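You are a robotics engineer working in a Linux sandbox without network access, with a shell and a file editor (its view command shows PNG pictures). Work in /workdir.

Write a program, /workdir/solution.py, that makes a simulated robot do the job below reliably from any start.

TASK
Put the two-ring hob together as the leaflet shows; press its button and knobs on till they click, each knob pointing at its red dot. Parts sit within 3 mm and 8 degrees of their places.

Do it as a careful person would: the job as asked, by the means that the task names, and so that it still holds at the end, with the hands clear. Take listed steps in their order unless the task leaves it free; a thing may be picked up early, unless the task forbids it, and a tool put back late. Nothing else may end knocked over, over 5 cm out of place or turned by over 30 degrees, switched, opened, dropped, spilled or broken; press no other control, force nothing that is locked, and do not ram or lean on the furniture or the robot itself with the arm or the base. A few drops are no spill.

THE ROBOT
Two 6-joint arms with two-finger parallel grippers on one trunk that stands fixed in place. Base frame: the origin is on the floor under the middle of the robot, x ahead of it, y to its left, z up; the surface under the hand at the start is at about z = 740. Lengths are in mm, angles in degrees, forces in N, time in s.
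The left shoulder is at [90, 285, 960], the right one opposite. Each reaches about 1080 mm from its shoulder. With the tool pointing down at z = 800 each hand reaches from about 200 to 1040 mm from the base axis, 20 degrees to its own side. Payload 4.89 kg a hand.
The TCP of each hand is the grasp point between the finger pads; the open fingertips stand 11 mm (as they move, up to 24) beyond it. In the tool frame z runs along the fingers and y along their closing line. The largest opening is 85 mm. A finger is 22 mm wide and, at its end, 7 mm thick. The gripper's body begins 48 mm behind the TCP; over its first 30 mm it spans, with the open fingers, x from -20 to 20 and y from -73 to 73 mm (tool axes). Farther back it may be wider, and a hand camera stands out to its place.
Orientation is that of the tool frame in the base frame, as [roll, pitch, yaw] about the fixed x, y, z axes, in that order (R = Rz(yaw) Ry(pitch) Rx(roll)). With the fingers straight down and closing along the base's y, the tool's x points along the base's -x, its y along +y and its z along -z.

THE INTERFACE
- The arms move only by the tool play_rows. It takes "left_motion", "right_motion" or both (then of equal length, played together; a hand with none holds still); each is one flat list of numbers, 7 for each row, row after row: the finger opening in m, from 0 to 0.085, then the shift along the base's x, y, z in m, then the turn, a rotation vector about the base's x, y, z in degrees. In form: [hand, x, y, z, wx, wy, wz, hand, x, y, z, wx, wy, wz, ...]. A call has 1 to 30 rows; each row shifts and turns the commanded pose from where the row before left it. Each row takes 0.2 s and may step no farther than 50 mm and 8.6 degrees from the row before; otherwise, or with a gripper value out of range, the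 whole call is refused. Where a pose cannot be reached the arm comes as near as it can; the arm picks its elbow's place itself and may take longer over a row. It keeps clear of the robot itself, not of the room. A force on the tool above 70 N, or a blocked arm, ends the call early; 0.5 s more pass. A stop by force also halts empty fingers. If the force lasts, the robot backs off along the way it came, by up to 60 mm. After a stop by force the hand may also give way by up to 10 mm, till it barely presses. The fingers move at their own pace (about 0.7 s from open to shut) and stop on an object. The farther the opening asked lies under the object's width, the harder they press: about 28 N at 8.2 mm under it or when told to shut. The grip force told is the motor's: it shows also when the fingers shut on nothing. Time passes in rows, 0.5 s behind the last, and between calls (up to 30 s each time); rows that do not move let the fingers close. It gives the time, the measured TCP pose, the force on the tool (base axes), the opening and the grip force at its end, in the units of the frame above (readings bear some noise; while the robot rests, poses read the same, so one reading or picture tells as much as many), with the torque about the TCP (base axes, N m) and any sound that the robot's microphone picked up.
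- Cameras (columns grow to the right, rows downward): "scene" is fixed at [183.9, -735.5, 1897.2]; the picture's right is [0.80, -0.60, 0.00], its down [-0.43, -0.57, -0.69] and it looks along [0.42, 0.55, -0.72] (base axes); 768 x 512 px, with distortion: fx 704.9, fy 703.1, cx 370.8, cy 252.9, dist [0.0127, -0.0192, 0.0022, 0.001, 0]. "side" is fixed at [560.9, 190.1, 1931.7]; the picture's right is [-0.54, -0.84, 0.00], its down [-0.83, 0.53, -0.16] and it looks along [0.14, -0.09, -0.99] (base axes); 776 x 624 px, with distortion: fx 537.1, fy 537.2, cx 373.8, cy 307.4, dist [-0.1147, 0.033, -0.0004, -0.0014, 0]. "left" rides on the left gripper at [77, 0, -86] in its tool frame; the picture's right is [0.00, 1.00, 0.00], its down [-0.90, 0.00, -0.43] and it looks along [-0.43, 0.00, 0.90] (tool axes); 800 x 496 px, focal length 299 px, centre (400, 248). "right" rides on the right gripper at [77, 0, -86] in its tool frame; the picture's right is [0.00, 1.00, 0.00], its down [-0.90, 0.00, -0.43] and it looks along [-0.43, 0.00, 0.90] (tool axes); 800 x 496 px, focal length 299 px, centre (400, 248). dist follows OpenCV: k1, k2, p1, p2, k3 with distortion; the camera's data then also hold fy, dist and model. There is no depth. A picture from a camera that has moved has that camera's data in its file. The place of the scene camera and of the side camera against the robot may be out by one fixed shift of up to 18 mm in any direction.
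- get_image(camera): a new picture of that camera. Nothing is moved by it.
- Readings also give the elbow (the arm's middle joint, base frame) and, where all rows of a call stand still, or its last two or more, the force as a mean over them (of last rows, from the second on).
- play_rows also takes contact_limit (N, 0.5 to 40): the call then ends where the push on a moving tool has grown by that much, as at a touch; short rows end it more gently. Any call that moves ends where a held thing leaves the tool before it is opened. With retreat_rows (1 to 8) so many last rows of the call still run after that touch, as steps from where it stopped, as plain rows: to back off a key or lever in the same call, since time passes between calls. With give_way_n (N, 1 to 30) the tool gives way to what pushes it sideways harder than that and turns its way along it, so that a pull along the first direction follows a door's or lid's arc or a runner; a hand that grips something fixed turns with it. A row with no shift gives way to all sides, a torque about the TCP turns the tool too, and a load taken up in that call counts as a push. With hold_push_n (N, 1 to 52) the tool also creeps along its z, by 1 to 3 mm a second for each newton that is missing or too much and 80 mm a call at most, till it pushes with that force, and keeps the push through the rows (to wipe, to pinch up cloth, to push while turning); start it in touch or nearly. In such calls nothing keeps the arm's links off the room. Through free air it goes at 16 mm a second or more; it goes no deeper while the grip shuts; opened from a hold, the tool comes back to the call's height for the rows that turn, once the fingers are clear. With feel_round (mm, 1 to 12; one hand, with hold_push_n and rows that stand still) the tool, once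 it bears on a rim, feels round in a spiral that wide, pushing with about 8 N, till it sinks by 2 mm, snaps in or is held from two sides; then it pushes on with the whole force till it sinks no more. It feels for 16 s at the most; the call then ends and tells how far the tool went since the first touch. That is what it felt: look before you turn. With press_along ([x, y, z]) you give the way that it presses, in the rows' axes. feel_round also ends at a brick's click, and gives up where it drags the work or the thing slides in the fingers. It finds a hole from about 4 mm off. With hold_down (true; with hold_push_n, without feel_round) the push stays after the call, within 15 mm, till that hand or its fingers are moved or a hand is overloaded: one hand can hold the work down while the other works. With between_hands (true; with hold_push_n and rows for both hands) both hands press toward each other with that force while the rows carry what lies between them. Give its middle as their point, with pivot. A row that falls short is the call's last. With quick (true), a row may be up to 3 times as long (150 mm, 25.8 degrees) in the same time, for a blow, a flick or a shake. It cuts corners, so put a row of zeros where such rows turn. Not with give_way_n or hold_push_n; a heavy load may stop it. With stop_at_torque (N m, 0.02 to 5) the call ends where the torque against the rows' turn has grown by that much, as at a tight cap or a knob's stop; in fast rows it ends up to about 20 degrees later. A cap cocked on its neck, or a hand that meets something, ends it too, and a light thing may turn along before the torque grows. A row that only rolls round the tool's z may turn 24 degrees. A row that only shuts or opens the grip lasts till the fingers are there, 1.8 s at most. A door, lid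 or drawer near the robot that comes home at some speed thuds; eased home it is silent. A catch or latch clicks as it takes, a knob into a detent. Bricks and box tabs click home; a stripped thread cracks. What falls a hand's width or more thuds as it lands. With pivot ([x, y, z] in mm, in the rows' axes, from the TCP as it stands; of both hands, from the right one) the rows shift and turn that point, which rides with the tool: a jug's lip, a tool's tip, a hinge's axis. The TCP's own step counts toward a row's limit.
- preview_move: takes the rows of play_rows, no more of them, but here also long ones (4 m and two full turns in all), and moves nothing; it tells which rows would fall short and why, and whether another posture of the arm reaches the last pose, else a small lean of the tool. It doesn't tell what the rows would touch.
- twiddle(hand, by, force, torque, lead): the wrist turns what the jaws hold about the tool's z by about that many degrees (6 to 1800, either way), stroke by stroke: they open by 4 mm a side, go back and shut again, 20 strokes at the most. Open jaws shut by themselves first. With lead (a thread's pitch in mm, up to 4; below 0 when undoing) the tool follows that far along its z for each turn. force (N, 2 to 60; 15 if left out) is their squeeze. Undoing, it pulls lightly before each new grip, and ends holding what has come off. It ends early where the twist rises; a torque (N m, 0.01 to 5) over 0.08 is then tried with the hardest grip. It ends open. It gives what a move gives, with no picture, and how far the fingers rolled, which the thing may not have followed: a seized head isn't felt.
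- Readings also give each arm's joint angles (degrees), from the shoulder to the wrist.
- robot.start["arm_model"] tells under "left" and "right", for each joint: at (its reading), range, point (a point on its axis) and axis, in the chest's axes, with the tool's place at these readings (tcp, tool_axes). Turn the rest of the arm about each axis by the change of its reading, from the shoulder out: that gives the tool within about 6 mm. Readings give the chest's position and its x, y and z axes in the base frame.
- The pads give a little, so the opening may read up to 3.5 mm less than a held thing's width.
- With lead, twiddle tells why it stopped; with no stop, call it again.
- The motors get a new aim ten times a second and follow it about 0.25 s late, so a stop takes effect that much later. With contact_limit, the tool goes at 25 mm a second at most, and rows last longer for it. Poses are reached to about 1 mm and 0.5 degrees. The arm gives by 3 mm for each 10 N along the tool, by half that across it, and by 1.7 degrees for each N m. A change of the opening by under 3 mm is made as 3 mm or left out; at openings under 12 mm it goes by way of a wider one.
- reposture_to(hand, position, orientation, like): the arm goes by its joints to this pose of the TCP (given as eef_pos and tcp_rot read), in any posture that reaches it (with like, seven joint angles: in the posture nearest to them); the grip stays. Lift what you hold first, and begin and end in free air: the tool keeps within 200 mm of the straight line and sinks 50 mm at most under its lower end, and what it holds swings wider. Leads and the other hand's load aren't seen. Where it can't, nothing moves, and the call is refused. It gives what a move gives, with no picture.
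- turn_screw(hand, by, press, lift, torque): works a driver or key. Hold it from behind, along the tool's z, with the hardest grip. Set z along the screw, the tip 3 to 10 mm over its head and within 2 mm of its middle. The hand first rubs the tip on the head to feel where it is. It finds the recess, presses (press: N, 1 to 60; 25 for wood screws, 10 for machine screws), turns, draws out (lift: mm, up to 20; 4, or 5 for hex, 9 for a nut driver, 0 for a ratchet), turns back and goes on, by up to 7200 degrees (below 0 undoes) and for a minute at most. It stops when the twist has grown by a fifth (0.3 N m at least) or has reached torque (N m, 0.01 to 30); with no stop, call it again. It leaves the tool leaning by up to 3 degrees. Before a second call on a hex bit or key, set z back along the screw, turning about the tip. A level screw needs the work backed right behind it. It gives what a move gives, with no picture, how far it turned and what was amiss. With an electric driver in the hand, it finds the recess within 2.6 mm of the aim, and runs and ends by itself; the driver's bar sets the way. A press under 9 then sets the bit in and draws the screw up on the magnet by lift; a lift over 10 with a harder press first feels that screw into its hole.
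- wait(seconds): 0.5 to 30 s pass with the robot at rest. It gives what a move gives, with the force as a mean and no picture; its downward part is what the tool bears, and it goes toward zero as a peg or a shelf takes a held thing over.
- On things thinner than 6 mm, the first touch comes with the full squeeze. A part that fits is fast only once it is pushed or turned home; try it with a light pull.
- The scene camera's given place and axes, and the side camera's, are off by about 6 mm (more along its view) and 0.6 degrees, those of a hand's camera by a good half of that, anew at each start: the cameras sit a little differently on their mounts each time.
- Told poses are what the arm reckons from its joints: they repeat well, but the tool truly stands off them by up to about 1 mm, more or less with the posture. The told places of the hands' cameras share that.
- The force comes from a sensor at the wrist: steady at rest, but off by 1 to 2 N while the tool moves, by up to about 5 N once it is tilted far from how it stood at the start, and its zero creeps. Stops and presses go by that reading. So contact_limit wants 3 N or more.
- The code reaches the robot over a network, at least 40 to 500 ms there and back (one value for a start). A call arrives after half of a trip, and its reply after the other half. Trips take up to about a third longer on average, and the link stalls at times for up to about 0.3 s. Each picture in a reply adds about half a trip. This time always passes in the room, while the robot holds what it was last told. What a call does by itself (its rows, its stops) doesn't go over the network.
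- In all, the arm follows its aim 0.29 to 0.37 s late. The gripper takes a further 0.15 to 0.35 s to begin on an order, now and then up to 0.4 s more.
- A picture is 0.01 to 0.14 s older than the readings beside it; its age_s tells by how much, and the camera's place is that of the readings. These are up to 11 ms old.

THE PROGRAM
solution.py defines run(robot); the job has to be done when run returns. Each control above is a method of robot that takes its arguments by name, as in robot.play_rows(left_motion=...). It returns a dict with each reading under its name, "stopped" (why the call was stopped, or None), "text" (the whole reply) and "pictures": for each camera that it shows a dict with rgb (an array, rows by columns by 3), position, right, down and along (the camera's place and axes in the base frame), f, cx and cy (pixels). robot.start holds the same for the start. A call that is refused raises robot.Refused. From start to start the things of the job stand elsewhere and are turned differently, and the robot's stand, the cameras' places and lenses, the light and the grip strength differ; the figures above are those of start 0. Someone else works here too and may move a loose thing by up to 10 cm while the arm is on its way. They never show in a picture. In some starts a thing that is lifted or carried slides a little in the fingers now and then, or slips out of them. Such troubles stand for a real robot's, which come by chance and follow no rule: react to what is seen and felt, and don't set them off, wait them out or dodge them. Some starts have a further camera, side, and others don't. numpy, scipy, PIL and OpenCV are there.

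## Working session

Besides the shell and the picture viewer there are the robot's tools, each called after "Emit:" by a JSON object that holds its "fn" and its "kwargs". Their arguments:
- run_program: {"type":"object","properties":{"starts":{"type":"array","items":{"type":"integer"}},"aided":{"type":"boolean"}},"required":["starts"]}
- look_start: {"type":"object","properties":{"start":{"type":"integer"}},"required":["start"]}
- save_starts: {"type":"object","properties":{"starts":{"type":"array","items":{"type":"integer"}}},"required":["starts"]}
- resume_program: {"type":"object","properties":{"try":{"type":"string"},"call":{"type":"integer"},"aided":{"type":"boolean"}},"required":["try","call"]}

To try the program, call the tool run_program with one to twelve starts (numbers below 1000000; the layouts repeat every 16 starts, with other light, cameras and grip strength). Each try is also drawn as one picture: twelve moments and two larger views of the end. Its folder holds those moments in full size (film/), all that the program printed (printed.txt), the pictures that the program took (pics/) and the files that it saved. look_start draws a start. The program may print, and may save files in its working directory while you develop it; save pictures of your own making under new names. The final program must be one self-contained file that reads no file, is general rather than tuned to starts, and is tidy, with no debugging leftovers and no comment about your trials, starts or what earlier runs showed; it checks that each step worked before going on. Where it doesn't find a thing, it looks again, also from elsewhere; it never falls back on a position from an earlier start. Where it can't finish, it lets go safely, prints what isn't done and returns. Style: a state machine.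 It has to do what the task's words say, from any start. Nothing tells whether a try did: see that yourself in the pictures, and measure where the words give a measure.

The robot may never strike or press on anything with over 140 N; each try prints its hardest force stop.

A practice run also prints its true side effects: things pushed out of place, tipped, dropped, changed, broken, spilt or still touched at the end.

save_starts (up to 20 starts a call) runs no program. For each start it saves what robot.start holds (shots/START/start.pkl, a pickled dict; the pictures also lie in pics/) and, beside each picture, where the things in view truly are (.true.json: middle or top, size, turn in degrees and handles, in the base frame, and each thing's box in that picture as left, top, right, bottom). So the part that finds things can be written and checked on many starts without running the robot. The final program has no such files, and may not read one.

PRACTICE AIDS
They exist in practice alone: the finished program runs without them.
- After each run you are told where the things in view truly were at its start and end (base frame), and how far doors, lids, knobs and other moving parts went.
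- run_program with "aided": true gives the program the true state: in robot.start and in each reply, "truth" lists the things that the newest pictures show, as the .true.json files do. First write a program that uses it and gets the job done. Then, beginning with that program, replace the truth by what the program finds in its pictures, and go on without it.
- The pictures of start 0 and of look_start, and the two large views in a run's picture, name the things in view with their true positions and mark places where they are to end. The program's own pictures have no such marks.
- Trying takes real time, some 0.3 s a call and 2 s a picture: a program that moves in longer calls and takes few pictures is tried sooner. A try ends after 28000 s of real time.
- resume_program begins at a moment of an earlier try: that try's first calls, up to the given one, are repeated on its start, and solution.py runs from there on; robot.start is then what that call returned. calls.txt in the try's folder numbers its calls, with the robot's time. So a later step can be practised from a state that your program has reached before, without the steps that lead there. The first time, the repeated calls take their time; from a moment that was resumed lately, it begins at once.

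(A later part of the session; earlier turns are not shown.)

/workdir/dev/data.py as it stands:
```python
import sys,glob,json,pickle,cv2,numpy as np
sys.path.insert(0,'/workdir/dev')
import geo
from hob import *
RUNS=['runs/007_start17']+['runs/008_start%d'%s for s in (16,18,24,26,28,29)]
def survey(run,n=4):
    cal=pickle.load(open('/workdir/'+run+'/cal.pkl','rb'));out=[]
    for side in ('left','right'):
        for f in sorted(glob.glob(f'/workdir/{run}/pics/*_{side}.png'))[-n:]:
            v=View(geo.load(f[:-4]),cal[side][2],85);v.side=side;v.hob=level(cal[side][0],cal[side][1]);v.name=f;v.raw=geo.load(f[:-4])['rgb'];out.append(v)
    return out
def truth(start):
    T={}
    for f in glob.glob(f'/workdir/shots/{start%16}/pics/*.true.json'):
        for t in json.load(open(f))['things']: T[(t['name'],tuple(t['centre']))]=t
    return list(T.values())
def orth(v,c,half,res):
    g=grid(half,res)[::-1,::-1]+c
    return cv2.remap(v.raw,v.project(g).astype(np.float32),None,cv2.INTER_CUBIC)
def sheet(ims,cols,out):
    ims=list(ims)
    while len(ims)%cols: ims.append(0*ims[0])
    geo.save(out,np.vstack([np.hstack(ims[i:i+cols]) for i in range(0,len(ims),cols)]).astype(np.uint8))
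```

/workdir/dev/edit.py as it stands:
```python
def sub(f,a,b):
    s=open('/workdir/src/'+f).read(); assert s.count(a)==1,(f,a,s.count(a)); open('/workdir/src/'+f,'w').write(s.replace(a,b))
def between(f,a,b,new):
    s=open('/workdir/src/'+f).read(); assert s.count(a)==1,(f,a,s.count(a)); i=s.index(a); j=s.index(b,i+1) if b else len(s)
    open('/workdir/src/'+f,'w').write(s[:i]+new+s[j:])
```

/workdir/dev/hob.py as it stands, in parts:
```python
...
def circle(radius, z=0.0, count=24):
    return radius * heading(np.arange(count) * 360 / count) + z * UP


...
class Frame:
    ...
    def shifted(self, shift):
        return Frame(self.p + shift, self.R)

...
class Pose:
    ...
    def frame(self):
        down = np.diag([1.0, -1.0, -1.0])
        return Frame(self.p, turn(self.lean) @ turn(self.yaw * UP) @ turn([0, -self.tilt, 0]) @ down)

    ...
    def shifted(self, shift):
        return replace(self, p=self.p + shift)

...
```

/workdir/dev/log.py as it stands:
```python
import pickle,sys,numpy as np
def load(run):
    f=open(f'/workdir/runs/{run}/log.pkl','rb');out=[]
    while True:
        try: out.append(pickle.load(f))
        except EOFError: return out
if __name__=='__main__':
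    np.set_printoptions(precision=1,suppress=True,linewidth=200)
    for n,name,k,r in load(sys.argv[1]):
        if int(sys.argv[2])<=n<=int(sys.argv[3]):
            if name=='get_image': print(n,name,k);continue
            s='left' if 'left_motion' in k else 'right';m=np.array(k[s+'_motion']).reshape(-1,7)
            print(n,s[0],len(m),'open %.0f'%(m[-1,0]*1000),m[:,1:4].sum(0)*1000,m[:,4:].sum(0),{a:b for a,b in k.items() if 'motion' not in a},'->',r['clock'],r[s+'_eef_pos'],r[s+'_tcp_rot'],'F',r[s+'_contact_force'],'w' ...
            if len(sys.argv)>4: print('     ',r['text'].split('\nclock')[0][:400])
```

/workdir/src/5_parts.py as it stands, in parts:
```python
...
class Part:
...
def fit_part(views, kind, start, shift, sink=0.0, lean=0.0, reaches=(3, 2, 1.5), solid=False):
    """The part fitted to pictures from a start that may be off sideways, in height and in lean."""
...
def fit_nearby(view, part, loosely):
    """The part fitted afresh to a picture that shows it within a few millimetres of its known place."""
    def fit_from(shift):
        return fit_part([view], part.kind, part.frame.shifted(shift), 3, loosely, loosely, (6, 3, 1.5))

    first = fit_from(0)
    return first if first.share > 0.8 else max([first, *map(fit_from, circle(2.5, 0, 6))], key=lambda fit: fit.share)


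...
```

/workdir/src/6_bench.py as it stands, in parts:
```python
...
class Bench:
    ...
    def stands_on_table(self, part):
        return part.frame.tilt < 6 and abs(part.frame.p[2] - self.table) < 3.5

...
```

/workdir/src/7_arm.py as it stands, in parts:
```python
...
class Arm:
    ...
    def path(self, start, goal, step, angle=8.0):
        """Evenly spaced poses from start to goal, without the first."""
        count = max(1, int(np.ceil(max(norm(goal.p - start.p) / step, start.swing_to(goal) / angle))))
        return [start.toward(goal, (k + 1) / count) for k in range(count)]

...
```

View /workdir/v/a.png

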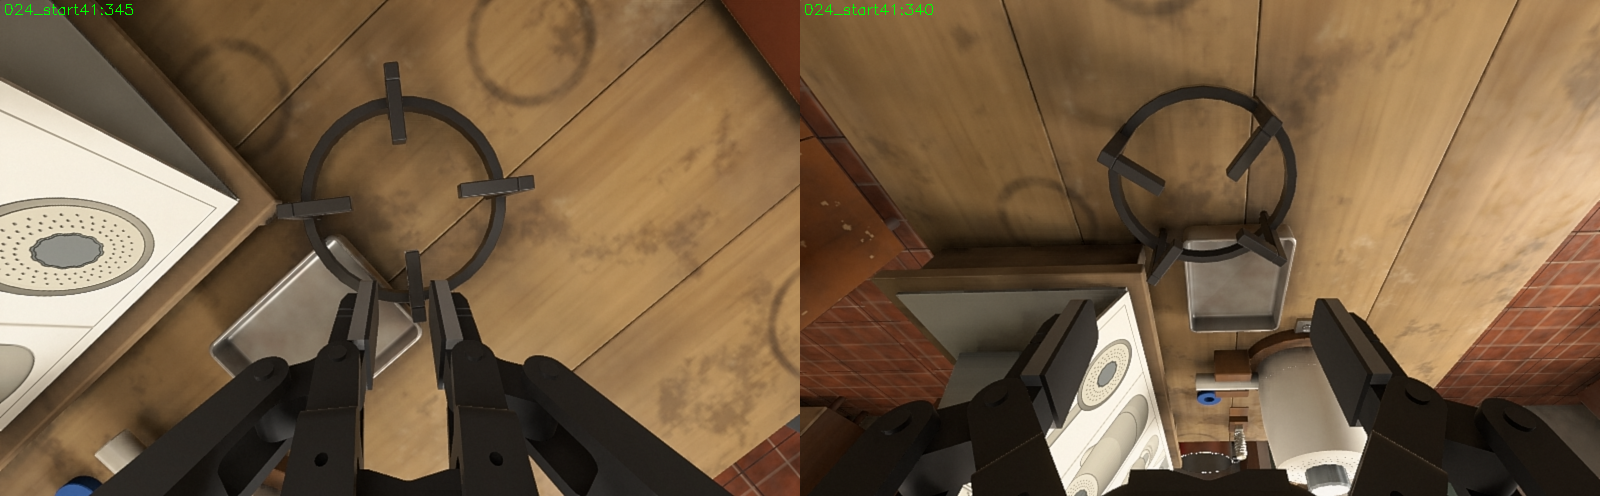

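```bash
cd /workdir; python3 - <<'E'
import sys; sys.path.insert(0,'dev')
from edit import sub
sub('5_parts.py','''    def fit_from(shift):
        return fit_part([view], part.kind, part.frame.shifted(shift), 3, loosely, loosely, (6, 3, 1.5))

    first = fit_from(0)
    return first if first.share > 0.8 else max([first, *map(fit_from, circle(2.5, 0, 6))], key=lambda fit: fit.share)
''','''    def fit_from(shift, freedom=loosely):
        return fit_part([view], part.kind, part.frame.shifted(shift), 3, freedom, freedom, (6, 3, 1.5))

    best = fit_from(0)
    if best.share > 0.8:
        return best
    best = max([best, *map(fit_from, circle(2.5, 0, 6))], key=lambda fit: fit.share)
    propped_up = fit_from(0, loosely + 2)
    return propped_up if propped_up.share > best.share + 0.15 else best
''')
sub('6_bench.py','return part.frame.tilt < 6 and abs','return part.frame.tilt < min(6, 100 / part.kind.radius) and abs')
E
./build.sh; python3 dev/sum.py 024 | cut -c1-220 | grep -v "no longer where" | head -120; grep -B6 -A8 "didn't close" runs/024_start39/dev.txt; grep -A30 "small burner" runs/024_start42/dev.txt | head -50
```

```text
== 024_start37
[408 #257 left pan support left yaw -42.28 -45.0 tilt 20 20 co ::  in hand [-3.3 0. 1. ] [ 1.7 1.9 -0. ] 0.84 0.79 8.0
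[559 #358 left knob left yaw -170.0 -171.9 tilt 0 0 cost 2.39 ::  touch at [ 0. 0.3 11.3] [-0.2 0.7 -0.7] True
[604 #385 right knob right yaw 180.0 28.5 tilt 10 10 cost 4.01 ::  touch at [-0.1 0.1 12.2] [-0.4 0.4 -0.3] True
[606 #386 right knob right yaw 180.0 28.5 tilt 10 10 cost 4.01 ::  touch at [-0.1 0.1 12.1] [-0.6 0.1 -0.3] True
[606 #387 right knob right yaw 180.0 28.5 tilt 10 10 cost 4.01 ::  seated [ 0.1 0.3 12.2] [ 0.1 -0.1 0. ] 0.32
[606 #387 right knob right yaw 180.0 28.5 tilt 10 10 cost 4.01 :: NOTE another aim
[609 #388 right knob right yaw 180.0 28.5 tilt 10 10 cost 4.01 :: NOTE felt [-0.1 0. 1.5] [-0.4 -0.5 1.4] stopped in row 8 (right hand): it sank and bears again, or is held fro
== 024_start38
[287 #145 small burner left yaw -90.0 -120.0 tilt 0 0 cost 0.6 ::  touch at [-0.3 0.6 12.8] [-0.1 1. -0.2] True
[289 #146 small burner left yaw -90.0 -120.0 tilt 0 0 cost 0.6 ::  touch at [0.3 0.5 9.3] [-0.1 0.7 -0.7] True
[291 #147 small burner left yaw -90.0 -120.0 tilt 0 0 cost 0.6 ::  touch at [0.4 0.5 6.9] [-0.5 0.9 -0.1] True
[293 #148 small burner left yaw -90.0 -120.0 tilt 0 0 cost 0.6 ::  touch at [0.3 0.6 4. ] [ 0.3 3.5 -0.8] True
[293 #149 small burner left yaw -90.0 -120.0 tilt 0 0 cost 0.6 ::  seated [0.4 0.2 3.9] [ 0.8 -0.6 0. ] 0
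[293 #149 small burner left yaw -90.0 -120.0 tilt 0 0 cost 0.6 :: NOTE another aim
[300 #150 small burner left yaw -90.0 -120.0 tilt 0 0 cost 0.6 :: NOTE felt [ 0.4 1.3 -0.2] [ 0.1 -0.6 0.4] stopped in row 8 (left hand): it sank and bears again, or is held fr
[524 #266 left pan support left yaw -41.9 -45.0 tilt 20 20 cos ::  touch at [-0.3 0.2 6.2] [ 0.5 0.1 -3. ] True
[721 #375 left knob left STAGE yaw -40.0 -40.0 tilt 28 28 cost :: NOTE suspect [510.3 154.4 747. ] 0 0.92 -> [509.9 154.6 747.5] 4 0.84 60
[760 #392 left knob left yaw -120.0 -31.3 tilt 10 10 cost 2.82 ::  touch at [ 0. 0.3 11.1] [ 0.1 -0.3 0.5] True
[814 #420 right knob right yaw 100.0 222.0 tilt 10 10 cost 3.1 ::  touch at [-0. -0.3 12.3] [0.1 0.6 0.1] True
[816 #421 right knob right yaw 100.0 222.0 tilt 10 10 cost 3.1 ::  touch at [-0. -0.1 12.1] [-0.2 0.5 0. ] True
[816 #422 right knob right yaw 100.0 222.0 tilt 10 10 cost 3.1 ::  seated [ 0.1 -0.6 12. ] [-0.2 -0.4 0. ] 0.06
[816 #422 right knob right yaw 100.0 222.0 tilt 10 10 cost 3.1 :: NOTE another aim
[824 #423 right knob right yaw 100.0 222.0 tilt 10 10 cost 3.1 :: NOTE felt [-0.4 -0. 1.6] [0.7 0.9 1.2] stopped in row 8 (right hand): it sank and bears again, or is held from
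== 024_start39
[462 #295 left knob collar left yaw -100.0 -150.0 tilt 0 0 cos ::  grip 39.6 moved [ 0.5 -0.1 -0.1] 0.23 miss [-0.3 -0.2 0.2]
[466 #297 left knob collar left yaw -100.0 -150.0 tilt 0 0 cos :: TROUBLE the fingers didn't close on the part as planned
[610 #388 right knob right yaw 130.0 312.1 tilt 10 10 cost 4.1 ::  in hand [-0.6 1.8 -0. ] [-0. -0.6 0. ] 0.89 0.77 34.1
[617 #393 right knob right yaw 130.0 312.1 tilt 10 10 cost 4.1 ::  touch at [-0.4 0.8 11.9] [0.5 0.1 0. ] True
[662 #420 igniter button left yaw -160.0 -150.0 tilt 0 0 cost  ::  touch at [-0.2 -0.1 -0.3] [ 0.3 -0.1 0.9] True
[662 #421 igniter button left yaw -160.0 -150.0 tilt 0 0 cost  ::  hob [0. 0. 0.] 0.0 0.0
== 024_start40
[683 #357 left knob left yaw -180.0 -37.1 tilt 0 0 cost 3.83 ::  touch at [ 0.1 0.8 12.1] [-0.1 -0.5 0.1] True
[740 #385 right knob right yaw 180.0 26.8 tilt 0 0 cost 3.93 ::  touch at [-0.1 0.4 12.2] [-0.8 -0.4 0.3] True
[742 #386 right knob right yaw 180.0 26.8 tilt 0 0 cost 3.93 ::  touch at [ 0. -0.1 12. ] [-0.7 -0.2 -0.1] True
[742 #387 right knob right yaw 180.0 26.8 tilt 0 0 cost 3.93 ::  seated [ 0.2 0.4 12.4] [ 0.3 0.4 -0. ] -0.02
[742 #387 right knob right yaw 180.0 26.8 tilt 0 0 cost 3.93 :: NOTE another aim
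[746 #388 right knob right yaw 180.0 26.8 tilt 0 0 cost 3.93 :: NOTE felt [ 0.1 -0.1 1.7] [-1.1 -0.2 1.5] stopped in row 8 (right hand): it sank and bears again, or is held f
== 024_start41
[100 #56 left drip dish left yaw -60.0 -80.0 tilt 0 0 cost 0. ::  seen [-0.9 0.7 0. ] 0.0 0.19 0.92
[120 #71 left drip dish left yaw -60.0 -80.0 tilt 0 0 cost 0. :: NOTE suspect [653.6 457.6 749.4] 0 1.0 -> [653.6 457.6 749.2] 0 0.93 396
[185 #105 right drip dish right yaw 60.0 80.0 tilt 0 0 cost 0. :: TROUBLE the right arm stopped in row 3 (right hand): the held thing left the tool; the commanded pose is now t
[202 #118 right drip dish right yaw 60.0 80.0 tilt 0 0 cost 0. :: NOTE suspect [ 638. -438.8 749.5] 0 0.98 -> [ 637.8 -439.2 750. ] 0 0.93 396
[272 #156 large burner right yaw 70.0 90.0 tilt 10 10 cost 0.4 ::  touch at [0.6 0.3 1.9] [-0.2 0.2 1.6] True
[273 #157 large burner right yaw 70.0 90.0 tilt 10 10 cost 0.4 ::  touch at [0.6 0.4 1.8] [-0.2 0.3 1.1] True
[273 #158 large burner right yaw 70.0 90.0 tilt 10 10 cost 0.4 ::  seated [0.2 0. 1.7] [-0.5 -0.7 0. ] 0
[304 #178 small burner right yaw 110.0 80.0 tilt 0 0 cost 0.62 ::  touch at [ 0. -0.4 12.9] [-0.3 -1. -1.3] True
[306 #179 small burner right yaw 110.0 80.0 tilt 0 0 cost 0.62 ::  touch at [ 0.1 -0.4 12.9] [-0.9 -1.3 -0.8] True
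[306 #180 small burner right yaw 110.0 80.0 tilt 0 0 cost 0.62 ::  seated [ 0.1 -0.3 13. ] [-0. -0.1 0. ] 0
[306 #180 small burner right yaw 110.0 80.0 tilt 0 0 cost 0.62 :: NOTE another aim
[309 #181 small burner right yaw 110.0 80.0 tilt 0 0 cost 0.62 :: NOTE felt [ 0.1 -0.3 -0.5] [-0.4 -0.4 0.6] stopped in row 8 (right hand): it sank and bears again, or is held 
[407 #242 large cap right yaw 80.0 100.0 tilt 10 10 cost 1.84 :: TROUBLE the right arm stopped in row 12 (right hand): the held thing left the tool; the commanded pose is now 
[438 #255 large cap right yaw 80.0 100.0 tilt 10 10 cost 1.84 :: NOTE suspect [840.2 50.1 853.5] 14 1.0 -> [840. 50.4 853.6] 1 0.88 72
[553 #324 left pan support left yaw -36.76 -45.1 tilt 20 20 co :: TROUBLE the left arm stopped in row 4 (left hand): the held thing left the tool; the commanded pose is now the
[574 #340 left pan support left yaw -36.76 -45.1 tilt 20 20 co :: NOTE suspect [900.9 400. 766.9] 2 0.88 -> [901. 399.7 767. ] 2 0.79 372
[589 #345 left pan support left yaw -41.6 -45.0 tilt 20 20 cos ::  seen [-0.1 -0.1 0. ] -0.7 0.51 0.96
[611 #361 left pan support left yaw -41.6 -45.0 tilt 20 20 cos :: NOTE suspect [901.1 399.8 766.3] 2 0.71 -> [901.1 399.6 767. ] 2 0.8 386
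[622 #364 left pan support left yaw -41.69 -45.0 tilt 0 0 cost ::  seen [-0.6 -0.2 0. ] -0.76 0.41 0.98
[644 #380 left pan support left yaw -41.69 -45.0 tilt 0 0 cost :: NOTE suspect [901.3 399.8 766.3] 2 0.73 -> [901. 399.6 767. ] 2 0.79 366
[660 #383 left pan support left yaw -311.62 -315.0 tilt 20 20  ::  seen [0.1 0.2 0. ] -0.48 0.51 0.96
[692 #400 left pan support left yaw -311.62 -315.0 tilt 20 20  :: NOTE suspect [901.2 399.9 766.1] 2 0.73 -> [901. 400. 767.] 2 0.79 369
[710 #404 left pan support left yaw -311.62 -315.0 tilt 35 35  ::  seen [0.6 0.1 0. ] -1.16 0.48 0.94
[744 #423 left pan support left yaw -311.62 -315.0 tilt 35 35  :: NOTE suspect [901.3 399.8 766.4] 2 0.74 -> [901. 399.8 767.1] 2 0.79 368
[759 #426 left pan support left yaw -311.7 -315.0 tilt 0 0 cos ::  seen [-0.3 -0.5 0. ] -0.73 0.47 0.98
[792 #443 left pan support left yaw -311.7 -315.0 tilt 0 0 cos :: NOTE suspect [901.2 400. 766.6] 2 0.77 -> [901. 399.9 766.9] 2 0.79 373
[805 #446 left pan support left yaw -221.67 -315.0 tilt 0 0 co ::  seen [ 0.2 -0.3 0. ] 0.09 0.5 0.98
[834 #462 left pan support left yaw -221.67 -315.0 tilt 0 0 co :: NOTE suspect [901.2 399.7 766.1] 2 0.76 -> [900.9 399.8 766.9] 2 0.8 384
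[845 #465 left pan support left yaw -131.65 -135.0 tilt -10 -1 ::  seen [0.5 1.2 0. ] 2.9 0.41 0.85
[874 #483 left pan support left yaw -131.65 -135.0 tilt -10 -1 :: NOTE suspect [901.5 399.6 766.2] 2 0.73 -> [901.1 399.8 766.9] 2 0.81 397
[885 #486 left pan support left STAGE yaw -41.62 -60.0 tilt -2 ::  seen [-1.2 1.8 0. ] -0.73 0.4 0.86
[908 #502 left pan support left STAGE yaw -41.62 -60.0 tilt -2 :: NOTE suspect [901.1 399.8 766.4] 2 0.7 -> [901.1 399.8 767. ] 2 0.79 378
[922 #505 left pan support left STAGE yaw -221.68 -240.0 tilt  ::  seen [ 0.8 -0.7 0. ] -0.4 0.38 0.86
[948 #521 left pan support left STAGE yaw -221.68 -240.0 tilt  :: NOTE suspect [901.3 400.1 766.5] 2 0.75 -> [900.9 399.9 767.1] 2 0.78 362
[959 #524 left pan support left STAGE yaw -131.63 -150.0 tilt  ::  seen [1.6 2.9 0. ] 0.84 0.38 0.76
[990 #542 left pan support left STAGE yaw -131.63 -150.0 tilt  :: NOTE suspect [901.5 399.8 766.4] 2 0.7 -> [900.9 399.9 767. ] 2 0.8 381
[1049 #571 right pan support left yaw -41.71 -45.1 tilt 10 10 c ::  seen [-0. -0.5 0. ] -0.74 0.53 0.98
[1072 #587 right pan support left yaw -41.71 -45.1 tilt 10 10 c :: NOTE suspect [901.3 399.8 766. ] 2 0.75 -> [900.9 399.8 767.2] 2 0.78 360
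[1087 #592 right pan support left yaw -41.59 -45.0 tilt 28 28 c ::  seen [ 0.5 -0.6 0. ] -0.06 0.51 0.96
[1110 #608 right pan support left yaw -41.59 -45.0 tilt 28 28 c :: NOTE suspect [901.4 400. 766.5] 2 0.76 -> [901. 399.9 767.2] 2 0.79 376
[1126 #611 right pan support left yaw -311.62 -45.0 tilt 10 10  ::  seen [ 0.2 -0.3 0. ] -0.89 0.55 0.98
[1156 #628 right pan support left yaw -311.62 -45.0 tilt 10 10  :: NOTE suspect [901.1 399.9 766.2] 2 0.73 -> [901. 399.9 766.9] 2 0.8 380
[1172 #631 right pan support left yaw -311.71 -45.0 tilt 28 28  ::  seen [ 0. -0.3 0. ] -0.66 0.46 0.96
[1205 #650 right pan support left yaw -311.71 -45.0 tilt 28 28  :: NOTE suspect [901.3 399.7 766.3] 2 0.72 -> [901.1 399.7 767.1] 2 0.8 385
[1217 #653 right pan support left STAGE yaw -41.59 -60.0 tilt - ::  seen [-0.8 1.3 0. ] -0.72 0.4 0.84
[1242 #669 right pan support left STAGE yaw -41.59 -60.0 tilt - :: NOTE suspect [901.2 399.9 766.3] 2 0.72 -> [901. 399.8 766.9] 2 0.79 373
[1256 #672 right pan support left STAGE yaw -221.7 -240.0 tilt  ::  seen [ 0.1 -0.7 0. ] 0.24 0.48 0.98
[1284 #688 right pan support left STAGE yaw -221.7 -240.0 tilt  :: NOTE suspect [901.3 399.9 766. ] 2 0.74 -> [901.2 399.8 767. ] 2 0.83 425
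[1296 #691 right pan support left STAGE yaw -131.61 -150.0 tilt ::  seen [-0.1 1.4 0. ] 2.37 0.4 0.84
[1324 #709 right pan support left STAGE yaw -131.61 -150.0 tilt :: NOTE suspect [901.1 399.9 766.3] 2 0.72 -> [901.2 399.8 766.9] 2 0.79 364
[1344 #713 right pan support left STAGE yaw -311.61 -330.0 tilt ::  seen [-0.7 -0.7 0. ] 0.9 0.5 0.84
[1377 #731 right pan support left STAGE yaw -311.61 -330.0 tilt :: NOTE suspect [901. 399.8 766.3] 2 0.76 -> [901. 399.9 767. ] 2 0.8 392
[1391 #734 right pan support left STAGE yaw -221.66 -240.0 tilt ::  seen [ 1. -1.2 0. ] -1.05 0.39 0.86
[1418 #750 right pan support left STAGE yaw -221.66 -240.0 tilt :: NOTE suspect [901.4 399.9 766.2] 2 0.74 -> [901.1 399.8 767. ] 2 0.8 390
[1429 #753 right pan support left STAGE yaw -131.58 -150.0 tilt ::  seen [0.4 2.9 0. ] 1.29 0.38 0.75
[1457 #771 right pan support left STAGE yaw -131.58 -150.0 tilt :: NOTE suspect [901.3 399.7 766.4] 2 0.72 -> [900.9 399.7 767.1] 2 0.81 396
[1457 #771 right pan support left STAGE yaw -131.58 -150.0 tilt :: TROUBLE no grasp of the part is free
[1487 #787 right pan support left STAGE yaw -131.58 -150.0 tilt :: NOTE suspect [901.6 399.9 766.2] 2 0.72 -> [901.1 399.9 766.9] 2 0.8 390
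[1501 #792 right pan support left yaw -41.84 -45.0 tilt 10 10 c ::  seen [-0.1 -0.4 0. ] -0.38 0.52 0.98
[1524 #808 right pan support left yaw -41.84 -45.0 tilt 10 10 c :: NOTE suspect [901.3 399.8 766.4] 2 0.72 -> [901. 399.7 766.9] 2 0.81 397
[1539 #813 right pan support left yaw -41.54 -45.0 tilt 28 28 c ::  seen [ 0.4 -0.3 0. ] -0.28 0.49 0.95
[1563 #829 right pan support left yaw -41.54 -45.0 tilt 28 28 c :: NOTE suspect [901.2 399.8 766.5] 2 0.73 -> [901. 399.7 767. ] 2 0.78 361
[1579 #832 right pan support left yaw -311.74 -45.0 tilt 10 10  ::  seen [ 0. -0.3 0. ] -0.82 0.51 0.98
[1610 #849 right pan support left yaw -311.74 -45.0 tilt 10 10  :: NOTE suspect [901.3 399.7 766.3] 2 0.76 -> [901. 399.9 767. ] 2 0.76 326
[1626 #852 right pan support left yaw -309.58 -45.0 tilt 28 28  ::  seen [0.1 0.4 0. ] 2.0 0.53 0.95
[1660 #871 right pan support left yaw -309.58 -45.0 tilt 28 28  :: NOTE suspect [901.2 399.8 765.9] 2 0.73 -> [900.9 399.8 767.1] 2 0.77 345
[1672 #874 right pan support left STAGE yaw -41.62 -60.0 tilt - ::  seen [-1.2 1. 0. ] -0.99 0.39 0.85
== 024_start42
[106 #63 left drip dish left yaw -70.0 -80.0 tilt 10 10 cost  :: TROUBLE the left arm stopped in row 5 (left hand): the held thing left the tool; the commanded pose is now the
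[123 #76 left drip dish left yaw -70.0 -80.0 tilt 10 10 cost  :: NOTE suspect [695.3 236. 749.8] 0 0.98 -> [695.4 235.7 749.6] 0 0.92 383
[261 #159 small burner left STAGE yaw -50.0 -80.0 tilt 10 10 c :: TROUBLE the left arm stopped in row 3 (left hand): the held thing left the tool; the commanded pose is now the
[262 #160 small burner left STAGE yaw -50.0 -80.0 tilt 10 10 c :: TROUBLE the left arm stopped in row 1 (left hand): the held thing left the tool; the commanded pose is now the
[291 #175 small burner left STAGE yaw -50.0 -80.0 tilt 10 10 c :: NOTE suspect [1002.3 161.2 744.6] 178 0.91 -> [1001.4 161.1 747.2] 179 0.83 73
[301 #178 small burner left STAGE yaw -210.0 -74.4 tilt -30 70 :: TROUBLE the grasp is no longer free
[318 #189 small burner left STAGE yaw -60.0 -179.76 tilt 50 -5 :: TROUBLE the hand met something on its way down
[388 #224 small burner left STAGE yaw -30.0 -179.76 tilt 50 -5 :: NOTE suspect [ 653. -291.1 758.6] 43 0.97 -> [ 654.1 -290.7 759.3] 42 0.93 148
[442 #252 small burner right STAGE yaw 215.19 15.44 tilt 10 -3 :: NOTE suspect [ 668.5 -414.1 759.2] 0 1.0 -> [ 668. -414.7 760.4] 0 0.86 132
[540 #314 small flame ring right yaw 60.0 70.0 tilt 0 0 cost 1 :: TROUBLE the right arm stopped in row 4 (right hand): the held thing left the tool; the commanded pose is now t
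[556 #327 small flame ring right yaw 60.0 70.0 tilt 0 0 cost 1 :: NOTE suspect [ 911.7 -364.8 748. ] 0 1.0 -> [ 911.5 -364.7 749.1] 0 0.88 91
[799 #490 right knob collar right yaw 20.0 20.0 tilt 0 0 cost  ::  touch at [ 0.2 -0.2 8.2] [ 1.9 0.5 -1.5] True
[802 #491 right knob collar right yaw 20.0 20.0 tilt 0 0 cost  ::  touch at [0.2 0.3 2.2] [ 1.7 -0.7 -0.7] True
[439 #281]    seated [-0.1  0.2  0.5] [ 0.1 -0.1  0. ] -0.18
[442 #284]    hob [-0.2  0.2 -0.2] 0.02 1.0
[442 #284]    placed [-0.   0.3  0. ] [ 0.  -0.2  0. ] 44.8 0.94
[442 #284] left knob collar left  yaw -100.0 -150.0 tilt 0 0 cost 0.52
[454 #289]    seen [-0.6 -0.5  0. ] 0.0 0.87 1.0
[462 #295]    grip 39.6 moved [ 0.5 -0.1 -0.1] 0.23 miss [-0.3 -0.2  0.2]
[466 #297] TROUBLE the fingers didn't close on the part as planned
[467 #298] left knob collar right  yaw 80.0 40.0 tilt 0 0 cost 0.48
[482 #305]    seen [-0.4 -1.1  0. ] 0.0 1.0 1.0
[489 #310]    grip 39.6 moved [ 0.1 -0.3  0. ] 0.94 miss [0.3 0.6 0.7]
[496 #315]    in hand [-0.3  0.7  0.2] [ 0.8 -2.3  0. ] 0.89 0.82 39.6
[496 #315]    hob [-0.2 -0.6 -0.3] 0.0 1.0
[499 #317]    stage [ -0.7   0.5 -16.6]
[500 #318]    stage [ -0.3  -0.5 -13. ]
[501 #319]    stage [ 0.4  0.3 -9. ]
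[235 #145] small burner left STAGE yaw -50.0 -80.0 tilt 10 10 cost 0.37
[250 #152]    seen [-0.6  0.1  0. ] 0.0 1.0 1.0
[256 #156]    grip 44.1 moved [0.4 0.1 0.1] 0.96 miss [-0.1  0.2  0.2]
[261 #159] TROUBLE the left arm stopped in row 3 (left hand): the held thing left the tool; the commanded pose is now the measured one
[262 #160] TROUBLE the left arm stopped in row 1 (left hand): the held thing left the tool; the commanded pose is now the measured one
[291 #175] NOTE suspect [1002.3  161.2  744.6] 178 0.91 -> [1001.4  161.1  747.2] 179 0.83 73
[291 #175] small burner left STAGE yaw -210.0 -74.4 tilt -30 70 cost 30.3
[301 #178]    seen [ 1.1 -0.5 -0.4] 0.0 0.84 0.99
[301 #178] TROUBLE the grasp is no longer free
[303 #179] small burner left STAGE yaw -60.0 -179.76 tilt 50 -50 cost 31.39
[312 #185]    seen [-0.9 -0.1 -1.5] -0.01 0.91 1.05
[318 #189] TROUBLE the hand met something on its way down
[320 #190] small burner left STAGE yaw -30.0 -179.76 tilt 50 -50 cost 31.73
[322 #193]    seen [ 0.9 -0.3 -0.9] 0.0 0.96 0.98
[332 #198]    grip 44.7 moved [0. 0. 0.] 0.96 miss [0.4 0.  1.2]
[346 #203]    stage [-0.3  0.2 -9.4]
[346 #204]    stage [-0.3  0.4 -6.3]
[347 #205]    stage [ 0.4  0.  -2.6]
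[349 #206]    touch at [-0.  -0.  -0.3] [ 0.9 -2.   0.3] True 
[388 #224] NOTE suspect [ 653.  -291.1  758.6] 43 0.97 -> [ 654.1 -290.7  759.3] 42 0.93 148
[388 #224] small burner right STAGE yaw 215.19 15.44 tilt 10 -30 cost 3.8
[401 #227]    seen [-0.2 -0.  -0.2] -0.06 0.91 1.0
[409 #231]    grip 45.9 moved [0. 0. 0.] 0.91 miss [-0.2 -0.4  0.2]
[421 #235]    stage [ -0.1  -0.6 -10.9]
[422 #236]    stage [ 0.3  0.4 -5.8]
[423 #237]    stage [-0.3 -0.8 -2.7]
[424 #238]    touch at [-0.1 -0.2  1.2] [0.4 1.3 0.9] True 
[442 #252] NOTE suspect [ 668.5 -414.1  759.2] 0 1.0 -> [ 668.  -414.7  760.4] 0 0.86 132
[442 #252] small burner right  yaw 60.0 80.0 tilt 0 0 cost 0.58
[449 #255]    seen [ 0.2 -0.7  0. ] 0.0 0.98 1.0
[458 #261]    grip 45.6 moved [-0.  -0.4 -0.1] 0.92 miss [-0.3  0.1  0.1]
[465 #265]    in hand [ 0.1  0.3 -0. ] [ 0.9  0.2 -0. ] 0.93 0.82 45.6
[465 #265]    hob [-0.1 -0.4 -0.3] -0.03 1.0
[468 #267]    stage [ -0.7   0.7 -24.4]
[469 #268]    stage [  0.2  -0.1 -20.9]
[470 #269]    stage [  0.2   0.2 -16.8]
[473 #270]    touch at [ 0.  -0.3  0.2] [ 0.  -0.2  0. ] True 
[473 #271]    in hand [ 0.1  0.1 -0.2] [ 0.1 -0.1  0. ] 0.94 0.82 45.6
[473 #271]    hob [-0.1 -0.6 -0.4] 0.0 1.0
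[473 #271]    seated [ 0.  -0.1  0.5] [ 0.1 -0.1  0. ] 0
[476 #274]    hob [ 0.  -0.3 -0.4] -0.02 1.0
[476 #274]    placed [-0.   0.1  0. ] [ 0.3 -0.1  0. ] -89.14 1.0
[476 #274] large flame ring left  yaw -60.0 -70.0 tilt 10 10 cost 1.95
[489 #281]    seen [-0.2  0.1  0. ] 0.0 0.97 1.0
[498 #287]    grip 54.9 moved [ 0.3  0.7 -0.1] 0.96 miss [ 0.1 -0.1  0.8]
[504 #291]    in hand [ 0.5 -0.2 -0.4] [ 0.  -0.3  0. ] 0.91 0.85 54.9
[504 #291]    hob [ 0.  -0.1 -0. ] 0.02 1.0
[507 #293]    stage [  0.3  -0.1 -15. ]
[508 #294]    stage [ -0.1  -0.1 -10.5]
[509 #295]    stage [-0.2  0.  -7. ]
```

```bash
cd /workdir/dev; python3 shots.py 024_start39:289 024_start39:295 024_start39:421 024_start39:310; tail -15 ../runs/024_start39/dev.txt
```

```text
[627 #401] igniter button left  yaw -160.0 -150.0 tilt 0 0 cost 0.34
[642 #406]    seen [1.8 1.5 0. ] 0.0 1.0 1.0
[649 #411]    grip 19.6 moved [-0.3 -0.  -0.1] 1.0 miss [-0.1  0.1  0.7]
[654 #415]    in hand [0.3 0.3 0.2] [ 0.1  0.1 -0. ] 1.0 0.58 19.6
[654 #415]    hob [ 0.1  0.3 -0.4] -0.0 1.0
[657 #417]    stage [ -0.1  -0.6 -19.8]
[658 #418]    stage [  0.7   0.1 -15.6]
[659 #419]    stage [ -0.8   0.1 -12.6]
[662 #420]    touch at [-0.2 -0.1 -0.3] [ 0.3 -0.1  0.9] True 
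[662 #421]    in hand [-0.2  0.1 -0.7] [ 0.   0.2 -0. ] 1.0 0.55 19.6
[662 #421]    hob [0. 0. 0.] 0.0 0.0
[662 #421]    seated [ 0.   0.4 -0. ] [ 0.   0.2 -0. ] 0
[665 #422]    pushed [ 0.4  0.4 -2.4] [-4.3  3.1 22.6] snap
[669 #426]    hob [ 0.4  0.2 -0.1] -0.01 1.0
[669 #426]    placed [-0.5 -0.3  0. ] [-0.  0.  0.] 9.74 1.0
```

View /workdir/v/a.png

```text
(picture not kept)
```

```bash
cd /workdir; cat src/4_view.py
```

```text
# ---------------------------------------------------------------- pictures

def camera_frame(told, mount):
    """The camera's true frame, from the told one and the error of its mount."""
    return told @ Frame(mount[:3], turn(mount[3:]))


def pinhole(camera, lens, points):
    q = camera.local(points)
    return lens[1:] + lens[0] * q[..., :2] / np.maximum(q[..., 2:], 1.0)


def sample(image, uv, outside=0):
    """Bilinear samples of an image at an array of pixel positions."""
    flat = np.clip(uv, -9, 9999).astype(np.float32).reshape(-1, uv.shape[-2], 2)
    values = cv2.remap(image, flat, None, cv2.INTER_LINEAR, borderValue=outside)
    return values.reshape(uv.shape[:-1] + image.shape[2:])


class View:
    """One picture of a hand camera, with the gripper masked out."""

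    def __init__(self, picture, mount, opening):
        axes = np.array([picture[k] for k in ("right", "down", "along")], float).T
        self.told = Frame(np.array(picture["position"], float), Rotation.from_matrix(axes).as_matrix())
        self.camera = camera_frame(self.told, mount)
        self.lens = vec(picture["f"], picture["cx"], picture["cy"])
        self.rgb = cv2.GaussianBlur(np.asarray(picture["rgb"], np.float32), (0, 0), 0.7)
        self.tone = 40 * np.log(self.rgb + 25)
        self.free = np.zeros(self.rgb.shape[:2], np.float32)
        self.free[3:-3, 3:-3] = 1
        self._mask_gripper(opening)

    def _mask_gripper(self, opening):
        pitch = np.radians(25.45)
        axes = np.array([[0, 1, 0], [-np.cos(pitch), 0, -np.sin(pitch)], [-np.sin(pitch), 0, np.cos(pitch)]]).T
        tool = self.told @ Frame(CAMERA_IN_TOOL, axes).inverse()
        for outline, half in gripper_pieces(opening):
            self._mask(tool([(x, y, z) for y, z in outline for x in (-half, half)]), 4)

    def _mask(self, points, margin):
        hull = cv2.convexHull(np.clip(self.project(points), -5000, 5000).astype(np.int32))
        cv2.fillConvexPoly(self.free, hull, 0)
        cv2.polylines(self.free, [hull], True, 0, 2 * margin)

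    def without(self, bodies, margin=3):
        """A copy of the view in which convex bodies, given by their corners, are hidden."""
        view = copy.copy(self)
        view.free = self.free.copy()
        for points in bodies:
            view._mask(points, margin)
        return view

    def project(self, points):
        return pinhole(self.camera, self.lens, points)

    def sees(self, points):
        return sample(self.free, self.project(points)) > 0.99

    def colours(self, points):
        """The colours at those of the points that are in sight."""
        return sample(self.rgb, self.project(points))[self.sees(points)]

    def pixel_size(self, point):
        return norm(point - self.camera.p) / self.lens[0]


@dataclass
class Edges:
    """Points on a thing's edges in its own frame, with the edges' directions. Where
    polarity is 1 the picture is brighter to the right of that direction, seen from above."""
    points: np.ndarray
    tangents: np.ndarray
    polarity: np.ndarray

    def __getitem__(self, keep):
        return Edges(self.points[keep], self.tangents[keep], self.polarity[keep])

    def __len__(self):
        return len(self.points)

    def in_picture(self, view, frame):
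        """Their pixel positions and the normals there."""
        uv = view.project(frame(self.points))
        along = unit(view.project(frame(self.points + 0.1 * self.tangents)) - uv)
        return uv, np.stack([-along[:, 1], along[:, 0]], -1)


def round_edge(radius, z, count=40, polarity=0):
    points = circle(radius, z, count)
    return Edges(points, unit(np.cross(UP, points)), np.full(count, polarity))


def straight_edge(start, end, spacing, polarity=0):
    count = int(norm(end - start) / spacing)
    points = start + np.outer((np.arange(count) + 0.5) / max(count, 1), end - start)
    return Edges(points, np.tile(unit(end - start), (count, 1)), np.full(count, polarity))


def joined(pieces):
    return Edges(*map(np.concatenate, zip(*((edges.points, edges.tangents, edges.polarity) for edges in pieces))))


def trace(view, uv, normals, polarity, reach):
    """For each point: how far along its normal the picture's edge lies, and whether there is one."""
    steps = np.arange(-reach - 1.0, reach + 1.01, 0.5)
    profile = sample(view.rgb, uv[:, None] + steps[:, None] * normals[:, None])
    slope = profile[:, 2:] - profile[:, :-2]
    strength = norm(slope)
    strength[polarity[:, None] * slope.sum(-1) < 0] = 0
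    before, middle, after = strength[:, :-2], strength[:, 1:-1], strength[:, 2:]
    places = steps[2:-2]
    merit = np.where((middle >= before) & (middle > after), middle, 0) / (1 + (places / reach) ** 2)
    rows, best = np.arange(len(uv)), merit.argmax(1)
    a, b, c = before[rows, best], middle[rows, best], after[rows, best]
    offset = places[best] + 0.25 * np.clip((a - c) / np.minimum(a - 2 * b + c, -1e-6), -1, 1)
    return offset, (merit[rows, best] > 0) & (b > 2.5 + 0.01 * profile.mean((1, 2)))


def measure_edges(view, outline, frame, reach):
    """For the edge points in sight: how far off the picture has them (NaN if not at all),
    how they move with the frame's shifts and turns, and how near they count as agreeing; all in pixels."""
    edges = outline(frame.local(view.camera.p))
    edges = edges[view.sees(frame(edges.points))] if len(edges) else edges
    if not len(edges):
        return np.zeros(0), np.zeros((0, 6)), np.zeros(0)
    uv, normals = edges.in_picture(view, frame)
    offset, found = trace(view, uv, normals, edges.polarity, reach)
    points = frame(edges.points)
    shifts = np.stack([((view.project(points + 0.1 * e) - uv) * normals).sum(1) * 10 for e in np.eye(3)], 1)
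    slope = np.hstack([shifts, np.radians(np.cross(points - frame.p, shifts))])
    return np.where(found, offset, np.nan), slope, 0.55 + 0.3 / view.pixel_size(points)


def fit_edges(views, outline, start, freedom, reaches=(3, 2, 1.5)):
    """Moves a frame till a thing's edges lie on those of the pictures.

    outline gives the edges for an eye in the thing's frame.
    freedom holds how far each of x, y, z and the three turns may plausibly be off.
    Returns the frame, the share of the edge points in sight that agree with it, and their number.
    """
    freedom = np.asarray(freedom, float)
    change, frame = np.zeros(6), start
    for reach in reaches:
        measures = [measure_edges(view, outline, frame, reach) for view in views]
        offset, slope, tolerance = map(np.concatenate, zip(*measures))
        if len(offset) < 6:
            return start, 0.0, 0
        miss, scaled = np.nan_to_num(offset, nan=999) + slope @ change, slope * freedom
        for scale in (reach, reach / 2, 0.5, 0.5):
            weighted = scaled.T / (1 + ((miss - slope @ change) / scale) ** 2) ** 2
            change = freedom * np.linalg.solve(weighted @ scaled + np.eye(6), weighted @ miss)
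        frame = Frame(start.p + change[:3], turn(change[3:]) @ start.R)
    return frame, float(np.mean(abs(miss - slope @ change) < tolerance)), len(offset)


def grid(reach, step):
    """Level offsets on a square grid, as an array of rows and columns."""
    ticks = np.arange(-np.ceil(reach / step), np.ceil(reach / step) + 1) * step
    x, y = np.meshgrid(ticks, ticks, indexing="ij")
    return np.stack([x, y, 0 * x], -1)


def peaks(score, least, spacing, most):
    """Row and column of the highest local maxima."""
    top = (score >= cv2.dilate(score, np.ones((spacing, spacing), np.uint8))) & (score > least)
    places = np.argwhere(top)
    return [tuple(k) for k in places[np.argsort(-score[top])[:most]]]


# ---------------------------------------------------------------- finding the hob

def find_hob(view, plate_z):
    """The hob's frame, from the pattern of dark holes in its plate; None if it isn't in view."""
    step = 1.5
    ahead = view.camera.p + view.camera.R[:, 2] * (plate_z - view.camera.p[2]) / view.camera.R[2, 2]
    places = ahead + grid(480, step)
    tone = sample(view.tone[..., 1], view.project(places))
    tone[~view.sees(places)] = 0
    rim = cv2.circle(np.zeros((15, 15), np.uint8), (7, 7), 7, 1)
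    darkness = cv2.erode(tone, rim) - cv2.blur(tone, (3, 3))
    darkness[tone == 0] = 0
    spots = np.array([complex(*places[k][:2]) for k in peaks(darkness, 10, 9, 60)])
    model = HOLES[:, 0] + 1j * HOLES[:, 1]
    best, matches = None, 5.0
    for a, b in itertools.permutations(spots, 2):
        for m, n in itertools.combinations(model, 2):
            factor = (b - a) / (n - m)
            if abs(abs(factor) - 1) < 0.06 and factor.real > 0.5:
                gaps = abs((a + (model - m) * factor)[:, None] - spots).min(1)
                count = np.sum(np.maximum(0, 1 - (gaps / 5) ** 2))
                if count > matches:
                    best, matches = (a - m * factor, factor), count
    if best is None:
        return None
    origin = view.camera.p + (vec(best[0].real, best[0].imag, plate_z) - view.camera.p) / abs(best[1])
    return level(origin, np.degrees(np.angle(best[1])))


def find_marks(view, hob, reach):
    """Pixel positions of the holes and red dots that are wholly in sight, by their numbers."""
    found = {}
    for k, (mark, radius) in enumerate(zip(hob(MARKS), MARK_RADII)):
        pixel = view.pixel_size(mark)
        if radius < 2.5 * pixel or not view.sees(mark + circle(radius + 2)).all():
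            continue
        places = (mark + grid(reach, 0.7)).reshape(-1, 1, 3)
        inner, outer = (sample(view.tone[..., 1], view.project(places + circle(r, 0, 12)))
                        for r in (0.6 * radius, radius + 2 * pixel))
        contrast = np.percentile(outer, 20, axis=1) - inner.mean(1)
        if contrast.max() < 10:
            continue
        rim = round_edge(radius, 0, 20, 1)
        frame, share, _ = fit_edges([view], lambda eye: rim, Frame(places[contrast.argmax(), 0]), [9, 9, 0, 0, 0, 0])
        if share >= 0.9:
            found[k] = view.project(frame.p)
    return found


def fit_hob(views, sightings, hob, mount, hob_freedom, mount_freedom):
    """The hob's frame and the camera's mount error that explain the sighted marks best.

    Returns them with the median miss in pixels. Each view may be a little off by itself.
    """
    scale = np.r_[hob_freedom, mount_freedom, np.full(3 * len(views), 0.25)]

    def unpack(x):
        x = x * scale
        return level(hob.p + x[:3], hob.yaw + x[3]), mount + x[4:10], x[10:].reshape(-1, 3)

    def misses(x):
        frame, error, offsets = unpack(x)
        return np.concatenate([
            (pinhole(camera_frame(view.told, error), view.lens, frame(MARKS[list(seen)]) + offset)
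             - list(seen.values())).ravel() for view, seen, offset in zip(views, sightings, offsets)])

    def residuals(x):
        miss = misses(x) / 0.25
        return np.r_[miss / (1 + (miss / 3) ** 2) ** 0.25, x]

    best = least_squares(residuals, np.zeros(len(scale))).x
    return unpack(best)[:2] + (float(np.median(abs(misses(best)))),)
```

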